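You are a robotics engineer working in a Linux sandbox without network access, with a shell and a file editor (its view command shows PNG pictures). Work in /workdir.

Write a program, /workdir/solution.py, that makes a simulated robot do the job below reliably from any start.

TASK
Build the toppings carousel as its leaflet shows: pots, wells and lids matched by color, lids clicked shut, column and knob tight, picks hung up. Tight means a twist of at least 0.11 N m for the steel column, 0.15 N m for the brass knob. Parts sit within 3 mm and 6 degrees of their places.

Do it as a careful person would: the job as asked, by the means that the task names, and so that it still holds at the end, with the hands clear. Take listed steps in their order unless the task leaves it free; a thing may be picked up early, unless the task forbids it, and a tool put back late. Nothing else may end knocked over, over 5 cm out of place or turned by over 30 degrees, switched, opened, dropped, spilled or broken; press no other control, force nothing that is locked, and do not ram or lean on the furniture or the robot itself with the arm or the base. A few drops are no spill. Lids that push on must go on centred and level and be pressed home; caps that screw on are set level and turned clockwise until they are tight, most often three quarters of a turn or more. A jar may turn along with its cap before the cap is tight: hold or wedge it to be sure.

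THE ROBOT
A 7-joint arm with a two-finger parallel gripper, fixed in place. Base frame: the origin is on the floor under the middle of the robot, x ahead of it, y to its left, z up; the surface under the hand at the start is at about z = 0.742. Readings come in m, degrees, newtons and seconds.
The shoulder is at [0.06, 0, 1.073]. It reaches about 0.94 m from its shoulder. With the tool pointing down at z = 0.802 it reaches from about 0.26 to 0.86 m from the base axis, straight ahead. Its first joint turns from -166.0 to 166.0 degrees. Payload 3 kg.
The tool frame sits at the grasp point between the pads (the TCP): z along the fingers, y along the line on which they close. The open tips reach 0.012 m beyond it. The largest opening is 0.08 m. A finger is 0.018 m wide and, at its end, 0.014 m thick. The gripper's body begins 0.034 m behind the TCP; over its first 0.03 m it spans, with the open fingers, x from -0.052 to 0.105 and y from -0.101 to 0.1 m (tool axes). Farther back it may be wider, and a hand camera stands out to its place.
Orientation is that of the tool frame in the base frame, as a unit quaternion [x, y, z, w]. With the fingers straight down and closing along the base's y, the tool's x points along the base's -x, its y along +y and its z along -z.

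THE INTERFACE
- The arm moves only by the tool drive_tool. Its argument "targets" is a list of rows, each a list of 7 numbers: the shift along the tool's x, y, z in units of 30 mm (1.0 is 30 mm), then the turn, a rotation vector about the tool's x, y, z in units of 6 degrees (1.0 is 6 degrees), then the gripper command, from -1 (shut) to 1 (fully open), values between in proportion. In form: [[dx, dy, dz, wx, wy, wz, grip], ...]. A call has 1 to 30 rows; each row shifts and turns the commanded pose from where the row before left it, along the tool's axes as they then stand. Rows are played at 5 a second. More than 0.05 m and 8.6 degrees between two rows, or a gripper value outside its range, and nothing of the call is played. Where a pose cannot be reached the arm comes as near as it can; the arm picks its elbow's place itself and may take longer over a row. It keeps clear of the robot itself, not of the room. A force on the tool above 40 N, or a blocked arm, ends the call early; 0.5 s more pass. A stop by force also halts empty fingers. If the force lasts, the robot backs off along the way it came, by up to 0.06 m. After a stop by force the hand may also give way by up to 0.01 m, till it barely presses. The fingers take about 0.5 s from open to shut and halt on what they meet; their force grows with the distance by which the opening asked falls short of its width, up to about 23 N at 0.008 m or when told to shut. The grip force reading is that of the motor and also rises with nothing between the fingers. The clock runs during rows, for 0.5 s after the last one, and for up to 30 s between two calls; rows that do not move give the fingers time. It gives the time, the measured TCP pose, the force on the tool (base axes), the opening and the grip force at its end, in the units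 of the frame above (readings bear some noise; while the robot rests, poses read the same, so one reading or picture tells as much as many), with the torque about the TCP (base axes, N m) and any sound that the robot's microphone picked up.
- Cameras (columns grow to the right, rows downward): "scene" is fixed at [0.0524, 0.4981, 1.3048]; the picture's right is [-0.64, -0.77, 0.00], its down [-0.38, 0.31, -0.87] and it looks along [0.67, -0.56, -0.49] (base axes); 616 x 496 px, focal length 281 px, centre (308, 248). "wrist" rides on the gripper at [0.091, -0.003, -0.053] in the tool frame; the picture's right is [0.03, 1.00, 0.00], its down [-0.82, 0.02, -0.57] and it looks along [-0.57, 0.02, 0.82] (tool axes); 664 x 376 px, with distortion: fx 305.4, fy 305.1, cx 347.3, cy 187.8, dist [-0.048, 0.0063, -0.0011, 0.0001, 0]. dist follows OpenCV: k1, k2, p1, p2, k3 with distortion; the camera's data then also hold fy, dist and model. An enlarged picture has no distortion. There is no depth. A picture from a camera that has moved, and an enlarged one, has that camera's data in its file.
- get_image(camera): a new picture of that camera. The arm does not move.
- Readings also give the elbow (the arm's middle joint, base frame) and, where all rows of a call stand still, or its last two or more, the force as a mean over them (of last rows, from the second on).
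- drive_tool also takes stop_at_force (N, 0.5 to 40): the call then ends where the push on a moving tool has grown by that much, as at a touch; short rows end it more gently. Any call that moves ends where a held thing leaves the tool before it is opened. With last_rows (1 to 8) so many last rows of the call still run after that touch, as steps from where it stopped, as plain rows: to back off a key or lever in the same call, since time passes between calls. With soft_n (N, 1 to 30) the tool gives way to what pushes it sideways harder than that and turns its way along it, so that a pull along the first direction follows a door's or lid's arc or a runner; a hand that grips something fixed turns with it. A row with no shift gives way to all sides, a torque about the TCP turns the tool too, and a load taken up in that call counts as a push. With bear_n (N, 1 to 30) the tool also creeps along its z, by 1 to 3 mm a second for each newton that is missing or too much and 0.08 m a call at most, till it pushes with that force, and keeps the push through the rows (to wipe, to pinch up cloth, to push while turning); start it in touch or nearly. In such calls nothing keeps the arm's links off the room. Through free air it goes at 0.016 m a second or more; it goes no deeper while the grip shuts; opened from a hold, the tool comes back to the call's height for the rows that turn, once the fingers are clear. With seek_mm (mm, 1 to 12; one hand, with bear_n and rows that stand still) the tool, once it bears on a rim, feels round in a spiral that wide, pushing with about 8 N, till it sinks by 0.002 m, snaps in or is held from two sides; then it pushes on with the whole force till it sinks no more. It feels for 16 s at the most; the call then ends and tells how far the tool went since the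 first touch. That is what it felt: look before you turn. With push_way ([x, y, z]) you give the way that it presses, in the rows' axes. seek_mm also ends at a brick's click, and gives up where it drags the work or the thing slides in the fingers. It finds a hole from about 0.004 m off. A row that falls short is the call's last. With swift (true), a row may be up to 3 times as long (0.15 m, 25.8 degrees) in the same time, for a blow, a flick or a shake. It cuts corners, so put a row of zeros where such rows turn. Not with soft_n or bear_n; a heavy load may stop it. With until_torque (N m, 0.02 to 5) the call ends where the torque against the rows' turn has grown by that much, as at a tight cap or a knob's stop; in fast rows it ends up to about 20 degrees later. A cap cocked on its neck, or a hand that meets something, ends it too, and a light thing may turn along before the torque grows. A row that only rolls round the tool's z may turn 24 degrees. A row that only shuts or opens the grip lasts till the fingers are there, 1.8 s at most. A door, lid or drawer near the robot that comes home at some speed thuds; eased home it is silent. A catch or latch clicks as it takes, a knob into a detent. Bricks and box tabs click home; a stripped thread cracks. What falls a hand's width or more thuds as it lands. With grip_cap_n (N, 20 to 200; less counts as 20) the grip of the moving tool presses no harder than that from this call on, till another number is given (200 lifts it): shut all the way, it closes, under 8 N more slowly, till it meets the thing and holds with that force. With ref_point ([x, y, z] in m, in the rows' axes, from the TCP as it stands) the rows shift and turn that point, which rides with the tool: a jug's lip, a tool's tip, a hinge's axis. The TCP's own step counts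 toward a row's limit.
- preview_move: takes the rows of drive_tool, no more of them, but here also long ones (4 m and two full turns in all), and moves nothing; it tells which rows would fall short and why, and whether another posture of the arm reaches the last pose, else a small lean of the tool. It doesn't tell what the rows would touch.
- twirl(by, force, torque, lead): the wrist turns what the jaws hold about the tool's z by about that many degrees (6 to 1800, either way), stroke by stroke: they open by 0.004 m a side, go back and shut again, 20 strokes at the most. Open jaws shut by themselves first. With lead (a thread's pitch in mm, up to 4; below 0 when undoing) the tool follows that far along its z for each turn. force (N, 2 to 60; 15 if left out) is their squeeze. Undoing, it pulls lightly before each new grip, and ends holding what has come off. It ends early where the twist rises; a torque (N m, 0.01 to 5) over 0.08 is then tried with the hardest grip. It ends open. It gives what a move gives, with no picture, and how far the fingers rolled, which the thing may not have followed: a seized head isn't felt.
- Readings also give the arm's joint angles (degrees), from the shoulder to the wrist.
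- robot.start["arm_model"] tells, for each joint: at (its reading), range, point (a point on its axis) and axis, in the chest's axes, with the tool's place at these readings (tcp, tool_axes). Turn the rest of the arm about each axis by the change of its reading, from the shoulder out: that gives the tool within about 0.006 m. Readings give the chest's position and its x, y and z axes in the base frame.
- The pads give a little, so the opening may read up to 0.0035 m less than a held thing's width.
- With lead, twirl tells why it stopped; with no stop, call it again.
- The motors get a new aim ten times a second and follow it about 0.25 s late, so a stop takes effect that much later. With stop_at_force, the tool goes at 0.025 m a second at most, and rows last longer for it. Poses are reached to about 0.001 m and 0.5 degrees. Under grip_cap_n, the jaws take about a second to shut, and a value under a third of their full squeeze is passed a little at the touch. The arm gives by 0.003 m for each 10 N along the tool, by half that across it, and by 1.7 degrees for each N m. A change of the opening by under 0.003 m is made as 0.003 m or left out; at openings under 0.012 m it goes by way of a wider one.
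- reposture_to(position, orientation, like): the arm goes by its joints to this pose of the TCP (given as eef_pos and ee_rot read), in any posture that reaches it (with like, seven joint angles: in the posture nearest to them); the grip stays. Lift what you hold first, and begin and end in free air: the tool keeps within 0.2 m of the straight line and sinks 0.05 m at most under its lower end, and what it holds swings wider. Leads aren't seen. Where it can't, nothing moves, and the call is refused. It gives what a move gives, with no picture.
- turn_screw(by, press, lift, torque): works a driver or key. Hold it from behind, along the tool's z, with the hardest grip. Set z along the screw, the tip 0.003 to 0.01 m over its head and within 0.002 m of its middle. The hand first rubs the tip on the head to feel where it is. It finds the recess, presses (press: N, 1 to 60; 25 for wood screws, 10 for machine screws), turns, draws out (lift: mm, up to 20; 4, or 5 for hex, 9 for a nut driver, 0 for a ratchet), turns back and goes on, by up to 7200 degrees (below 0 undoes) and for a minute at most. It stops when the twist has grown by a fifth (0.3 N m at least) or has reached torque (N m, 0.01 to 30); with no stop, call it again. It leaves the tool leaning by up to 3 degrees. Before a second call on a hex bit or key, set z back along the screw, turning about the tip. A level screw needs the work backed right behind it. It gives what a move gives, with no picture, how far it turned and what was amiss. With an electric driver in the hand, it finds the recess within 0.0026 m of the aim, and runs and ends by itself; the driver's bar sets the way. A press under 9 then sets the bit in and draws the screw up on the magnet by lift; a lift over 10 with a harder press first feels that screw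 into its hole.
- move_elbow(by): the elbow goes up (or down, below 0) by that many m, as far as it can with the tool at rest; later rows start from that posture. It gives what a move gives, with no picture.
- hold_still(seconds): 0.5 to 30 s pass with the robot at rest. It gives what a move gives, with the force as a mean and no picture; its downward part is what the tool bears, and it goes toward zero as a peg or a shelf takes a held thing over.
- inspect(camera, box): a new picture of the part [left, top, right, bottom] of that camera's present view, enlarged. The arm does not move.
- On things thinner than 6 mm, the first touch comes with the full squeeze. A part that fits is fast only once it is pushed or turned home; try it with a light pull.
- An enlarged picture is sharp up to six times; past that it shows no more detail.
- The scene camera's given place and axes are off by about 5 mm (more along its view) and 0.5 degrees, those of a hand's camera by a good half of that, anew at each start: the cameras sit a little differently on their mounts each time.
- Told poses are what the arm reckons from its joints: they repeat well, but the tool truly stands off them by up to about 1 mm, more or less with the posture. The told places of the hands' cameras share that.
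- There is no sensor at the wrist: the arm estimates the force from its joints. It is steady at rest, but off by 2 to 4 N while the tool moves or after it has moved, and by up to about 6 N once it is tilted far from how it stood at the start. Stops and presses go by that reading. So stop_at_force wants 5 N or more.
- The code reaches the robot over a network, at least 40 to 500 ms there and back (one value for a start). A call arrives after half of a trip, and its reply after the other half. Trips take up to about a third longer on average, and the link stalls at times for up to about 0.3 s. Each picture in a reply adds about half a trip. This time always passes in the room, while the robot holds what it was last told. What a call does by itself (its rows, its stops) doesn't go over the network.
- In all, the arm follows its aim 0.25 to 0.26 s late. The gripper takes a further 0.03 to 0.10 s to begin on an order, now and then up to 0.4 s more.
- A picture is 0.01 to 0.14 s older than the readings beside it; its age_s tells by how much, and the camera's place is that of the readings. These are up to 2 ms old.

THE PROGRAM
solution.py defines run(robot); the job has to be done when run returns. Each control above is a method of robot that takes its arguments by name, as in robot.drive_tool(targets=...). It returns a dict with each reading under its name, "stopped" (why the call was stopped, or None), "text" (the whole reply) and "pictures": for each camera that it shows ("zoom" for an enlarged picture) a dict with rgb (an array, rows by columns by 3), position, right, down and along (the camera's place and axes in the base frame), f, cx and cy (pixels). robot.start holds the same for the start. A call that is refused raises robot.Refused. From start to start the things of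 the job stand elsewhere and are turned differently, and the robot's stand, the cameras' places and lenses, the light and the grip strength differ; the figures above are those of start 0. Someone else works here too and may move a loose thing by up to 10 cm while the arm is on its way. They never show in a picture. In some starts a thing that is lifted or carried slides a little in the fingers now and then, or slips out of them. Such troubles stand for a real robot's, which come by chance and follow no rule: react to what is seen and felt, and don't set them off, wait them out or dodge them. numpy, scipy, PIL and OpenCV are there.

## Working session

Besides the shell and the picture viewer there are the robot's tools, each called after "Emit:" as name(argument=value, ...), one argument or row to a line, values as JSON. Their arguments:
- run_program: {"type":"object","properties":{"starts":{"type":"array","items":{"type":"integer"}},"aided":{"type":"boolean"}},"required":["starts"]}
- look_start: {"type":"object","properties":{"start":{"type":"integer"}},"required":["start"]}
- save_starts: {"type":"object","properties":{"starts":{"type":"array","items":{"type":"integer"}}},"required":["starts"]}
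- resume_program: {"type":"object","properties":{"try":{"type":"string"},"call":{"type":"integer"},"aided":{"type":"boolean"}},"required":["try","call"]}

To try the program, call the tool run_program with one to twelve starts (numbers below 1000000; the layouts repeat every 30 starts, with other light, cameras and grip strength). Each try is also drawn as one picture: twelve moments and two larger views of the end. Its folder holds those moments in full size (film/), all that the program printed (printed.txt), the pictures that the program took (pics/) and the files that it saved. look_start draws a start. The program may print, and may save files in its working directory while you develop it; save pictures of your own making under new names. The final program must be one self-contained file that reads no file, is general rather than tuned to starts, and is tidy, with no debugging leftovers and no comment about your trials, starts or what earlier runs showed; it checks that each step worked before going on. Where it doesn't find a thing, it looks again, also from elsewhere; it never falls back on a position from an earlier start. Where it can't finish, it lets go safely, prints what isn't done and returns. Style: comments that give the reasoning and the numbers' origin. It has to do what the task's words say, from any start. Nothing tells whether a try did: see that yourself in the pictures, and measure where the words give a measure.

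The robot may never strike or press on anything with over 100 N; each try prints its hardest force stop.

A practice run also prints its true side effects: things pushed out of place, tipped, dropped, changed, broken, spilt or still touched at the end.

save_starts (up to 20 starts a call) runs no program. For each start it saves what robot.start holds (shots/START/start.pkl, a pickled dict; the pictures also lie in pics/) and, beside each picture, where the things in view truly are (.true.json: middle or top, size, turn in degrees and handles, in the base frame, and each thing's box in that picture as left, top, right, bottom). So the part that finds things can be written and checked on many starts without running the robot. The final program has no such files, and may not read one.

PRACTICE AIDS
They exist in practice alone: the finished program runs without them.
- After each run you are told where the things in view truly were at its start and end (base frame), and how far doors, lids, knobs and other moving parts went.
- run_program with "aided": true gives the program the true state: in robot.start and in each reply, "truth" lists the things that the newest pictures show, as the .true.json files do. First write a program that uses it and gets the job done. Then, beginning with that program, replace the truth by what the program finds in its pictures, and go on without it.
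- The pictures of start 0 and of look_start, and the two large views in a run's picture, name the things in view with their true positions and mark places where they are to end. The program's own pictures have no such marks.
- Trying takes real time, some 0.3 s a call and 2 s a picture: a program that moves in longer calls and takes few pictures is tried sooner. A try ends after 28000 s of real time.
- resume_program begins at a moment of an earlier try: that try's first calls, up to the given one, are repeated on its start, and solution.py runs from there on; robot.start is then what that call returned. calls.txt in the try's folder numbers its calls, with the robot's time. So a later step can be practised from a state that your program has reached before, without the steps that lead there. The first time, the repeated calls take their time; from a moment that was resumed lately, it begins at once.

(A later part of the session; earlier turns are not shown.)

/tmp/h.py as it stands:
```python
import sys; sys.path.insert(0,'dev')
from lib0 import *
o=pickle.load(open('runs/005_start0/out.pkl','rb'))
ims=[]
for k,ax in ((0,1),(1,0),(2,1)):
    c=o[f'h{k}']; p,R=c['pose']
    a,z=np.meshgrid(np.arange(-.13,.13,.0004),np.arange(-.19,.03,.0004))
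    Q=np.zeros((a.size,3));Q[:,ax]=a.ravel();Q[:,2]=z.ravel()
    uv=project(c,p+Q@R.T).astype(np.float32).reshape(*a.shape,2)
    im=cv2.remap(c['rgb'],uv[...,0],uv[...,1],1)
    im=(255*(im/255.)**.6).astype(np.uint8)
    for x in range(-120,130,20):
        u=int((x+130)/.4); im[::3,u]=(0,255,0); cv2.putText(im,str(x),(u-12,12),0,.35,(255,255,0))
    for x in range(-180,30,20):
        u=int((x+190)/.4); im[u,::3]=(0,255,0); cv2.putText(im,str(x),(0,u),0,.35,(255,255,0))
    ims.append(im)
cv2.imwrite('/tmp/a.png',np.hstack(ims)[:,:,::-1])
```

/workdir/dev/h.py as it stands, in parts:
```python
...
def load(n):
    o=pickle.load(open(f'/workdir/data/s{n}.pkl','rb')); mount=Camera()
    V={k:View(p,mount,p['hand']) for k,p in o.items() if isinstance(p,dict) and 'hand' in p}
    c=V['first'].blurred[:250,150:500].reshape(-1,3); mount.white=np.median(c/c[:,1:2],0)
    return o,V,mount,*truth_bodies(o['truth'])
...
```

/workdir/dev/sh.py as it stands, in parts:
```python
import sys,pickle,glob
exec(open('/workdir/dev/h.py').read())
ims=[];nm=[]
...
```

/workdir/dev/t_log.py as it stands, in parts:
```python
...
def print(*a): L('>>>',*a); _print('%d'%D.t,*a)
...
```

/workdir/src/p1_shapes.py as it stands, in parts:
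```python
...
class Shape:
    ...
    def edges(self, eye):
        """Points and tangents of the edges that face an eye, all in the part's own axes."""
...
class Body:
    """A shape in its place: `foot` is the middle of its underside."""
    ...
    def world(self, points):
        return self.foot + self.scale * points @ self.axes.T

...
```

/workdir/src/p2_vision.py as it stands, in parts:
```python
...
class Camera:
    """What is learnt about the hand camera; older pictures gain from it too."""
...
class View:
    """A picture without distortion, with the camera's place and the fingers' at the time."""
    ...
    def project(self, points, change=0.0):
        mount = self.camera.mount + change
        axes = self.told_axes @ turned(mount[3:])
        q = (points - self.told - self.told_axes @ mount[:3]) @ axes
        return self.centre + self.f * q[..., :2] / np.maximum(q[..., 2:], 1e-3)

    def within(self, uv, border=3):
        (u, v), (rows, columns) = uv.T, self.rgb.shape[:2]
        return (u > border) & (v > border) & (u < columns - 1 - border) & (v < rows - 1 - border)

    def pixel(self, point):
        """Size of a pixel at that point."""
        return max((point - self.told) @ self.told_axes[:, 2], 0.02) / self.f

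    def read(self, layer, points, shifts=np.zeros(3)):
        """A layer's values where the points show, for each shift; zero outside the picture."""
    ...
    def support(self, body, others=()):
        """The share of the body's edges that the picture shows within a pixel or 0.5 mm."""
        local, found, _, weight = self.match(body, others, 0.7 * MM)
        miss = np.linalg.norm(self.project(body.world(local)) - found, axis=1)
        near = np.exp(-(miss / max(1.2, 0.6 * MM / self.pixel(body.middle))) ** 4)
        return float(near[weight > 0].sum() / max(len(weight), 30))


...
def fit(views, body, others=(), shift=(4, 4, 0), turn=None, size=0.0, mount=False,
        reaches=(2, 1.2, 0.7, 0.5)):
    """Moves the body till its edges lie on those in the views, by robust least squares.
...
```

View /tmp/a.png

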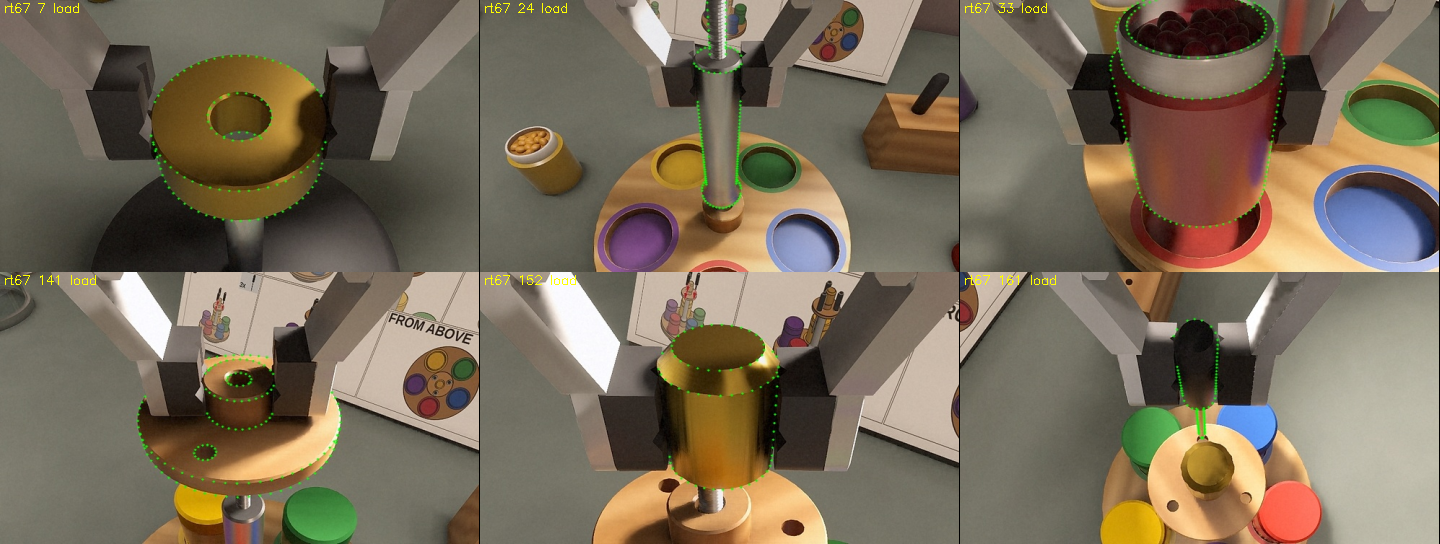

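```bash
cd /workdir && tail -12 runs/014_start60/log.txt | cut -c1-200; cat > solution.py <<'EOF'
import numpy as np
np.set_printoptions(precision=1,suppress=True)
def run(robot):
    def P(tag,r,tr=False):
        s=''
        if tr:
            T=robot.get_image(camera='scene')['truth']; p=np.array(r['eef_pos'])
            s=' '.join('%s %s'%(t['name'].split()[-1][:4],t['yaw']) for t in T if np.hypot(*(np.array(t['centre'])-p)[:2])<.015)
        print(tag,'z%.1f w%.1f'%(r['eef_pos'][2]*1e3,r['width']*1e3),np.array(r['wrist_force']),'tz %.3f'%r['torque'][2],'j7 %.1f'%r['joint angles'][6],str(r['stopped'] or '')[:50],r.get('heard') or '',r.get('fingers rolled') or '',s)
        return r
    D=lambda rows,**k: robot.drive_tool(targets=rows,**k)
    Z=[0,0,0,0,0,0,-1]
    P('start',D([Z]*3),1)
    for k in range(3):
        P('pull',D([[0,0,-.033,0,0,0,-1]]*3+[Z]*3))
        P('push',D([[0,0,.033,0,0,0,-1]]*6,stop_at_force=8))
        P('roll',D([[0,0,.004,0,0,2,-1]]*5+[Z]*2),1)
    for k in range(3):
        r=P('twirl',robot.twirl(by=1800,force=20,torque=.2,lead=1),1)
        if r['stopped']: break
    print(r['text'][-700:])
    for rep in range(3):
        P('open',D([[0,0,0,0,0,0,-.3]]*3)); P('shut',D([Z]*3))
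        if rep==0:
            for k in range(5): P('r3',D([[0,0,0,0,0,.5,-1]]),1)
        else: P('r20',D([[0,0,0,0,0,.66,-1]]*5))
        P('hold',robot.hold_still(seconds=.5))
        P('open',D([[0,0,0,0,0,0,-.3]]*3),1)
        P('back',D([[0,0,0,0,0,-1,-.3]]*3))
EOF
```

```text
 838   missing 8.5 off [-1.1 -2.3]
 839 >>> the knob does not go in; trying again
 842   load knob #152 SLID 1.1 sup 0.95 [-3.4 -0.1 10.7] ax 14.8 sc 0.994 err[ 0.6 -0.6  1.9] tilt 0/2.5 yaw 48.0
 842   sight column #153 NONE sup 0.28 moved [0. 0.] err[  0.1  -0.1 -45.7] tilt 0/0.0 yaw -130.0
 842 >>> the column is not where it was; trying again
 845   load knob #154 SLID 0.5 sup 0.91 [-3.  -0.2 10.8] ax 15.0 sc 0.994 err[ 1.2 -0.   2.6] tilt 2/0.4 yaw 54.0
 845   sight column #155 NONE sup 0.22 moved [0. 0.] err[ -1.9  -0.1 -45.7] tilt 2/0.0 yaw -124.0
 845 >>> the column is not where it was; trying again
 849   load knob #156 SLID 1.0 sup 0.92 [-3.3 -0.1 11.7] ax 15.0 sc 0.994 err[1.5 0.3 1.1] tilt 3/0.2 yaw 60.0
 849   sight column #157 NONE sup 0.23 moved [0. 0.] err[ -1.9  -0.1 -45.7] tilt 2/0.0 yaw -118.0
 849 >>> the column is not where it was; trying again
 850 >>> Stopped: too many tries. Not done: knob, first pick, second pick, third pick
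```

Emit:
resume_program(
  try="014_start67",
  call=125,
  aided=true,
)

```text
start 67: the program ran to its end; ended at 414 s after 48 calls; force stops 0; side effects: the hand isn't clear of carousel post; picture: runs/015_start67/film.png
truly, at the start (base frame, m): carousel base middle [0.568, 0.118, 0.773], turned 6.0 degrees; brass ring middle [0.336, -0.003, 0.745], turned 87.0 degrees; bamboo turntable middle [0.696, 0.43, 0.755], turned -53.0 degrees; pick hanger middle [0.413, 0.086, 0.747], turned 175.0 degrees; red topping pot middle [0.465, 0.472, 0.763], turned 144.0 degrees; blue topping pot middle [0.518, 0.443, 0.763], turned 153.0 degrees; green topping pot middle [0.344, 0.312, 0.763], turned -150.0 degrees; yellow topping pot middle [0.562, 0.288, 0.763], turned -72.0 degrees; purple topping pot middle [0.428, 0.286, 0.763], turned -99.0 degrees; fruit pick middle [0.729, 0.002, 0.786], turned -145.0 degrees; fruit pick middle [0.743, -0.039, 0.786], turned -13.0 degrees; fruit pick middle [0.757, -0.08, 0.786], turned -137.0 degrees; steel column middle [0.713, 0.093, 0.793], turned 123.0 degrees; brass knob middle [0.711, 0.252, 0.751], turned 134.0 degrees; red pot lid middle [0.632, -0.078, 0.745], turned 64.0 degrees; blue pot lid middle [0.762, -0.177, 0.745], turned 112.0 degrees
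truly, at the end (base frame, m): bamboo turntable middle [0.565, 0.116, 0.782], turned -78.0 degrees; pick hanger middle [0.413, 0.086, 0.747], turned 175.0 degrees; red topping pot middle [0.465, 0.472, 0.763], turned 144.0 degrees; blue topping pot middle [0.518, 0.443, 0.763], turned 153.0 degrees; green topping pot middle [0.344, 0.312, 0.763], turned -150.0 degrees; yellow topping pot middle [0.562, 0.288, 0.763], turned -72.0 degrees; purple topping pot middle [0.428, 0.286, 0.763], turned -99.0 degrees; fruit pick middle [0.729, 0.002, 0.786], turned -145.0 degrees; fruit pick middle [0.743, -0.039, 0.786], turned -13.0 degrees; fruit pick middle [0.757, -0.08, 0.786], turned -137.0 degrees; steel column middle [0.564, 0.117, 0.852], turned 62.0 degrees; brass knob middle [0.711, 0.252, 0.751], turned 134.0 degrees; red pot lid middle [0.632, -0.078, 0.745], turned 64.0 degrees; blue pot lid middle [0.762, -0.177, 0.745], turned 112.0 degrees; green pot lid middle [0.496, -0.006, 0.745], turned -91.0 degrees; yellow pot lid middle [0.582, -0.123, 0.745], turned -76.0 degrees
4.6    
push z880.6 w16.8 [-1.8  3.7  0.5] tz 0.030 j7 105.0 stopped in row 6: the force on the tool changed by   
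roll z880.2 w16.8 [-1.1  1.1  0. ] tz -0.110 j7 118.6    base 7.0 ring 96.0 turn -67.0 colu -50.0
twirl z875.8 w27.1 [-0.2 -1.3  0.9] tz -0.060 j7 118.3   1060.0 base 7.0 ring 96.0 turn -67.0 colu -32.0
twirl z875.3 w27.9 [-0.1 -1.6  0.9] tz -0.020 j7 -9.2 the twist at the wrist rose to the torque asked fo  264.0 base 7.0 ring 96.0 turn -67.0 colu 74.0
time_s: 375.5
eef_pos: [0.5668, 0.118, 0.8753]
ee_rot: [-0.138, 0.99, 0.0, -0.005]
wrist_force: [-0.1, -1.6, 0.9]
mean force: [-0.08, -1.53, 0.99]
torque: [0.2, -0.18, -0.02]
width: 0.0279
gripper_force: 0.0
joint angles: [33.4, 14.8, -19.8, 133.0, 9.0, 33.9, -9.2]
elbow: [0.2051, 0.0619, 1.359]
chest position: [0.0001, -0.0001, 1.0728]
chest axes: [[1.0, 0.0, 0.0], [0.0, 1.0, 0.0], [0.0, 0.0, 1.0]]
fingers rolled: 264.0
strokes: 4
stopped: the twist at the wrist rose to the torque asked for
open z875.3 w27.9 [ 0.  -1.5  1.1] tz -0.010 j7 -9.2    
shut z875.3 w16.8 [-0.1 -1.3  1.1] tz 0.020 j7 -9.2    
r3 z875.3 w16.8 [ 0.4 -1.4 -0.1] tz 0.190 j7 -6.8    base 7.0 ring 96.0 turn -67.0 colu 74.0
r3 z875.3 w16.9 [ 0.9 -1.3  0. ] tz 0.130 j7 -3.7    base 7.0 ring 96.0 turn -67.0 colu 74.0
r3 z875.4 w16.9 [-0.3  0.  -0.8] tz 0.170 j7 -0.8    base 7.0 ring 96.0 turn -67.0 colu 74.0
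r3 z875.4 w16.9 [-0.6 -1.4 -0.2] tz 0.150 j7 1.9    base 7.0 ring 96.0 turn -67.0 colu 74.0
r3 z875.4 w16.8 [-0.5  0.6 -1.1] tz 0.180 j7 4.7    base 7.0 ring 96.0 turn -67.0 colu 74.0
hold z875.4 w16.8 [-0.6  0.6 -1.2] tz 0.160 j7 4.9    
open z875.4 w27.8 [-0.2  0.7 -1.1] tz -0.030 j7 5.3    base 7.0 ring 96.0 turn -67.0 colu 74.0
back z875.2 w27.8 [ 0.  -0.5 -0.1] tz 0.120 j7 -11.6    
open z875.1 w27.8 [ 0.1 -0.7 -0.2] tz 0.110 j7 -11.5    
shut z875.2 w16.9 [ 0.2 -0.7  0.6] tz 0.040 j7 -11.8    
r20 z875.2 w17.0 [ 2.7 -3.1 -1. ] tz 0.100 j7 6.2    
hold z875.2 w17.0 [ 2.7 -3.2 -1. ] tz 0.060 j7 6.3    
open z875.3 w28.1 [1.  0.6 0.5] tz -0.040 j7 7.1    base 4.0 ring 93.0 turn -69.0 colu 71.0
back z875.1 w28.1 [ 0.5 -0.1  0.3] tz -0.050 j7 -10.1    
open z875.0 w28.1 [ 0.2 -0.1  0.1] tz -0.050 j7 -10.0    
shut z875.0 w17.2 [-0.3  0.3  0.2] tz -0.060 j7 -9.9    
r20 z875.0 w17.4 [ 3.  -2.2  0.7] tz 0.330 j7 8.5    
hold z875.0 w17.4 [ 2.9 -2.3  0.7] tz 0.270 j7 8.6    
open z875.0 w28.4 [ 2.4 -1.4  0.2] tz -0.050 j7 9.1    base -5.0 ring 84.0 turn -78.0 colu 62.0
back z875.6 w28.4 [ 0.1 -1.7 -0.2] tz -0.060 j7 -7.9
```

```bash
cd /workdir && head -12 runs/015_start67/printed.txt | cut -c1-200; python3 -c "
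import pickle
s=pickle.load(open('shots/0/start.pkl','rb')); print(s['arm_model']['range'], s['arm_model']['at'])"; ls runs/015_start67/film | head -3
```

```text
start z880.8 w16.8 [-0.4 -1.7  1.5] tz 0.040 j7 -10.9    base 6.0 ring 95.0 turn -68.0 colu 128.0
pull z883.4 w16.8 [-1.8 -1.6 -2.6] tz -0.060 j7 -11.1    
push z880.9 w16.8 [-0.8 -2.2  0. ] tz -0.090 j7 -11.0 stopped in row 6: the force on the tool changed by   
roll z880.8 w16.8 [-0.2  1.8  0.4] tz -0.200 j7 46.9    base 6.0 ring 95.0 turn -68.0 colu 68.0
pull z880.9 w16.8 [ 1.6  1.8 -5.7] tz -0.180 j7 46.8    
push z880.8 w16.8 [-0.6  1.4  0.6] tz -0.190 j7 47.0 stopped in row 6: the force on the tool changed by   
roll z880.6 w16.8 [-0.2  0.6 -0.5] tz -0.040 j7 104.5    base 6.0 ring 95.0 turn -68.0 colu 8.0
pull z880.8 w16.8 [ 2.6  2.6 -7.9] tz 0.030 j7 104.6    
push z880.6 w16.8 [-1.8  3.7  0.5] tz 0.030 j7 105.0 stopped in row 6: the force on the tool changed by   
roll z880.2 w16.8 [-1.1  1.1  0. ] tz -0.110 j7 118.6    base 7.0 ring 96.0 turn -67.0 colu -50.0
twirl z875.8 w27.1 [-0.2 -1.3  0.9] tz -0.060 j7 118.3   1060.0 base 7.0 ring 96.0 turn -67.0 colu -32.0
twirl z875.3 w27.9 [-0.1 -1.6  0.9] tz -0.020 j7 -9.2 the twist at the wrist rose to the torque asked fo  264.0 base 7.0 ring 96.0 turn -67.0 colu 74.0
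[[-164.0, 164.0], [-99.0, 99.0], [-164.0, 164.0], [6.0, 174.0], [-164.0, 164.0], [-33.0, 179.0], [-209.0, 119.0]] [14.73, -14.02, 0.29, 140.81, 0.11, 53.16, 14.91]
00_0s.png
01_31s.png
02_55s.png
```

```bash
cd /workdir && cat >> dev/h.py <<'EOF'
def runviews(a):
    out=[]
    for v in pickle.load(open(sorted(glob.glob(f'/workdir/runs/*{a}/views.pkl'))[-1],'rb')):
        c=Camera(); c.mount=v['mount']; c.white=v['white']
        V=View(dict(rgb=cv2.imdecode(v['raw'],1),position=v['told'],right=v['axes'][:,0],down=v['axes'][:,1],along=v['axes'][:,2],f=v['f'],cx=v['c'][0]+.5,cy=v['c'][1]+.5),c,v['hand'])
        V.n,V.tag,V.body,V.others,V.extra=v['n'],v['tag'],Body(*v['body']),[Body(*o) for o in v['others']],v.get('extra'); out.append(V)
    return out
EOF
tail -12 dev/h.py | head -5 | cut -c1-150
cat > /tmp/t1.py <<'EOF'
exec(open('/workdir/dev/h.py').read())
import re
for r in ('014_start60','014_start67'):
    takes={int(re.search(r'#(\d+)',l)[1]) for l in open(f'/workdir/runs/{r}/log.txt') if ' load ' in l and 'err' not in l}
    row=''
    for v in runviews(r):
        if v.tag!='load': continue
        if v.n in takes: load=v.body; row+='\n%s %d:'%(load.kind,v.n); continue
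        new=fit([v],load,shift=(1,.1,2),turn=(.2,3,.2))
        local,uv,nr=v.edges(load); k=v.within(uv)
        d=abs(((v.project(new.world(local))-uv)*nr).sum(1))[k]*v.pixel(load.middle)*1e3
        row+=' [%.2f>%.2f d%.2f/%.2f]'%(v.support(load),v.support(new),np.percentile(d,90),d.max())
    print(row)
EOF
python3 /tmp/t1.py | cut -c1-170
```

```text
    m=np.zeros(v.rgb.shape[:2],np.uint8); a=np.linspace(0,6.283,24); c=b.shape.corners
    for (r0,z0),(r1,z1) in zip(c,np.roll(c,-1,0)):
        p=np.vstack([np.c_[r*np.cos(a),r*np.sin(a),z+0*a] for r,z in((r0,z0),(r1,z1))])
        cv2.fillConvexPoly(m,cv2.convexHull(np.clip(v.project(b.world(p)),-2000,2000).round().astype(np.int32)),1)
    return m

ring 3: [0.88>0.94 d0.35/0.37] [0.87>0.92 d0.30/0.32] [0.82>0.93 d0.40/0.43] [0.81>0.92 d0.44/0.47]
hanger 13: [0.79>0.81 d0.12/0.14]
turntable 17: [0.79>0.87 d0.40/0.53] [0.74>0.88 d0.50/0.59] [0.81>0.89 d0.38/0.51] [0.86>0.90 d0.28/0.40]
column 26: [0.78>0.82 d0.22/0.30] [0.76>0.84 d0.28/0.43] [0.79>0.85 d0.31/0.47]
pot 35: [0.81>0.97 d0.60/0.61] [0.81>0.92 d0.72/0.75] [0.84>0.90 d0.55/0.57]
pot 44: [0.63>0.84 d0.59/0.78] [0.84>0.95 d0.50/0.52] [0.89>0.94 d0.38/0.46]
pot 53: [0.76>0.95 d0.73/0.79] [0.81>0.96 d0.66/0.71] [0.80>0.95 d0.82/0.85]
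pot 62: [0.86>0.93 d0.53/0.56] [0.76>0.91 d0.63/0.65] [0.86>0.97 d0.65/0.68]
pot 71: [0.83>1.00 d0.69/0.75] [0.68>0.95 d0.51/0.59] [0.83>0.93 d0.49/0.52]
lid 80: [0.89>0.94 d0.33/0.58] [0.34>0.95 d1.19/1.23] [0.96>0.96 d0.21/0.39] [0.72>0.94 d0.53/0.75]
lid 90: [0.86>0.91 d0.27/0.43] [0.88>0.91 d0.24/0.32] [0.76>0.91 d0.48/0.51] [0.93>0.94 d0.20/0.24]
lid 100:
lid 101:
lid 103:
lid 104:
lid 105:
lid 110:
lid 111:
lid 113:
lid 114:
lid 119:
lid 120:
lid 122:
lid 123:
hanger 128: [0.90>0.83 d0.27/0.28] [0.91>0.92 d0.14/0.19] [0.92>0.93 d0.17/0.22]
knob 137: [0.83>0.98 d0.59/0.64] [0.78>0.94 d0.72/0.79] [0.75>0.96 d0.71/0.76] [0.76>0.95 d0.78/0.87] [0.59>0.97 d1.18/1.29] [0.63>0.86 d1.24/1.35] [0.55>0.92 d0.99/1.07]

ring 3: [0.92>0.92 d0.16/0.18] [0.94>0.96 d0.25/0.28] [0.92>0.93 d0.23/0.25]
turntable 12: [0.80>0.85 d0.31/0.45] [0.85>0.88 d0.28/0.38] [0.82>0.89 d0.42/0.82]
column 20: [0.81>0.89 d0.33/0.54] [0.83>0.88 d0.21/0.24] [0.53>0.84 d1.15/1.50] [0.75>0.82 d0.30/0.44]
pot 30: [0.76>0.89 d0.53/0.64] [0.77>0.89 d0.60/0.70] [0.78>0.88 d0.70/0.78]
pot 39: [0.73>0.88 d0.57/0.76] [0.69>0.91 d0.81/1.11] [0.85>0.91 d0.54/0.62]
pot 48: [0.72>0.83 d0.75/1.03] [0.68>0.85 d0.98/1.12] [0.65>0.86 d0.70/0.88]
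pot 57: [0.75>0.88 d0.57/0.76] [0.78>0.90 d0.56/0.78] [0.65>0.88 d0.95/1.18] [0.74>0.85 d0.58/0.66]
pot 72: [0.79>0.89 d0.52/0.59] [0.67>0.88 d0.53/0.58] [0.71>0.88 d0.59/0.81]
pot 81: [0.76>0.90 d0.64/0.72] [0.70>0.91 d0.64/0.81] [0.80>0.89 d0.59/0.71] [0.80>0.90 d0.70/0.81]
lid 91: [0.75>0.92 d0.43/0.46] [0.64>0.89 d0.50/0.52] [0.71>0.89 d0.59/0.63] [0.62>0.92 d0.57/0.61]
lid 101: [0.90>0.89 d0.07/0.08] [0.82>0.82 d0.10/0.11] [0.79>0.82 d0.20/0.22]
lid 110:
lid 111:
lid 113:
lid 114:
lid 115:
lid 120:
lid 121:
lid 123:
lid 124:
lid 129:
lid 130:
lid 132:
lid 133:
hanger 138: [0.66>0.88 d0.47/0.55] [0.86>0.89 d0.23/0.27] [0.85>0.91 d0.31/0.35] [0.80>0.87 d0.36/0.42]
knob 148: [0.83>0.93 d0.47/0.52] [0.91>0.87 d0.23/0.27] [0.92>0.93 d0.20/0.21]
pick 157: [0.77>0.76 d0.09/0.15] [0.62>0.66 d0.25/0.52] [0.72>0.74 d0.16/0.35]
pick 166: [0.71>0.79 d0.39/0.52] [0.84>0.89 d0.10/0.82] [0.59>0.68 d0.39/0.74]
pick 175: [0.69>0.73 d0.12/0.44] [0.73>0.85 d0.23/0.66] [0.66>0.67 d0.10/0.24]
pick 184: [0.80>0.85 d0.18/0.30] [0.67>0.75 d0.30/0.70] [0.76>0.77 d0.38/0.67]
```

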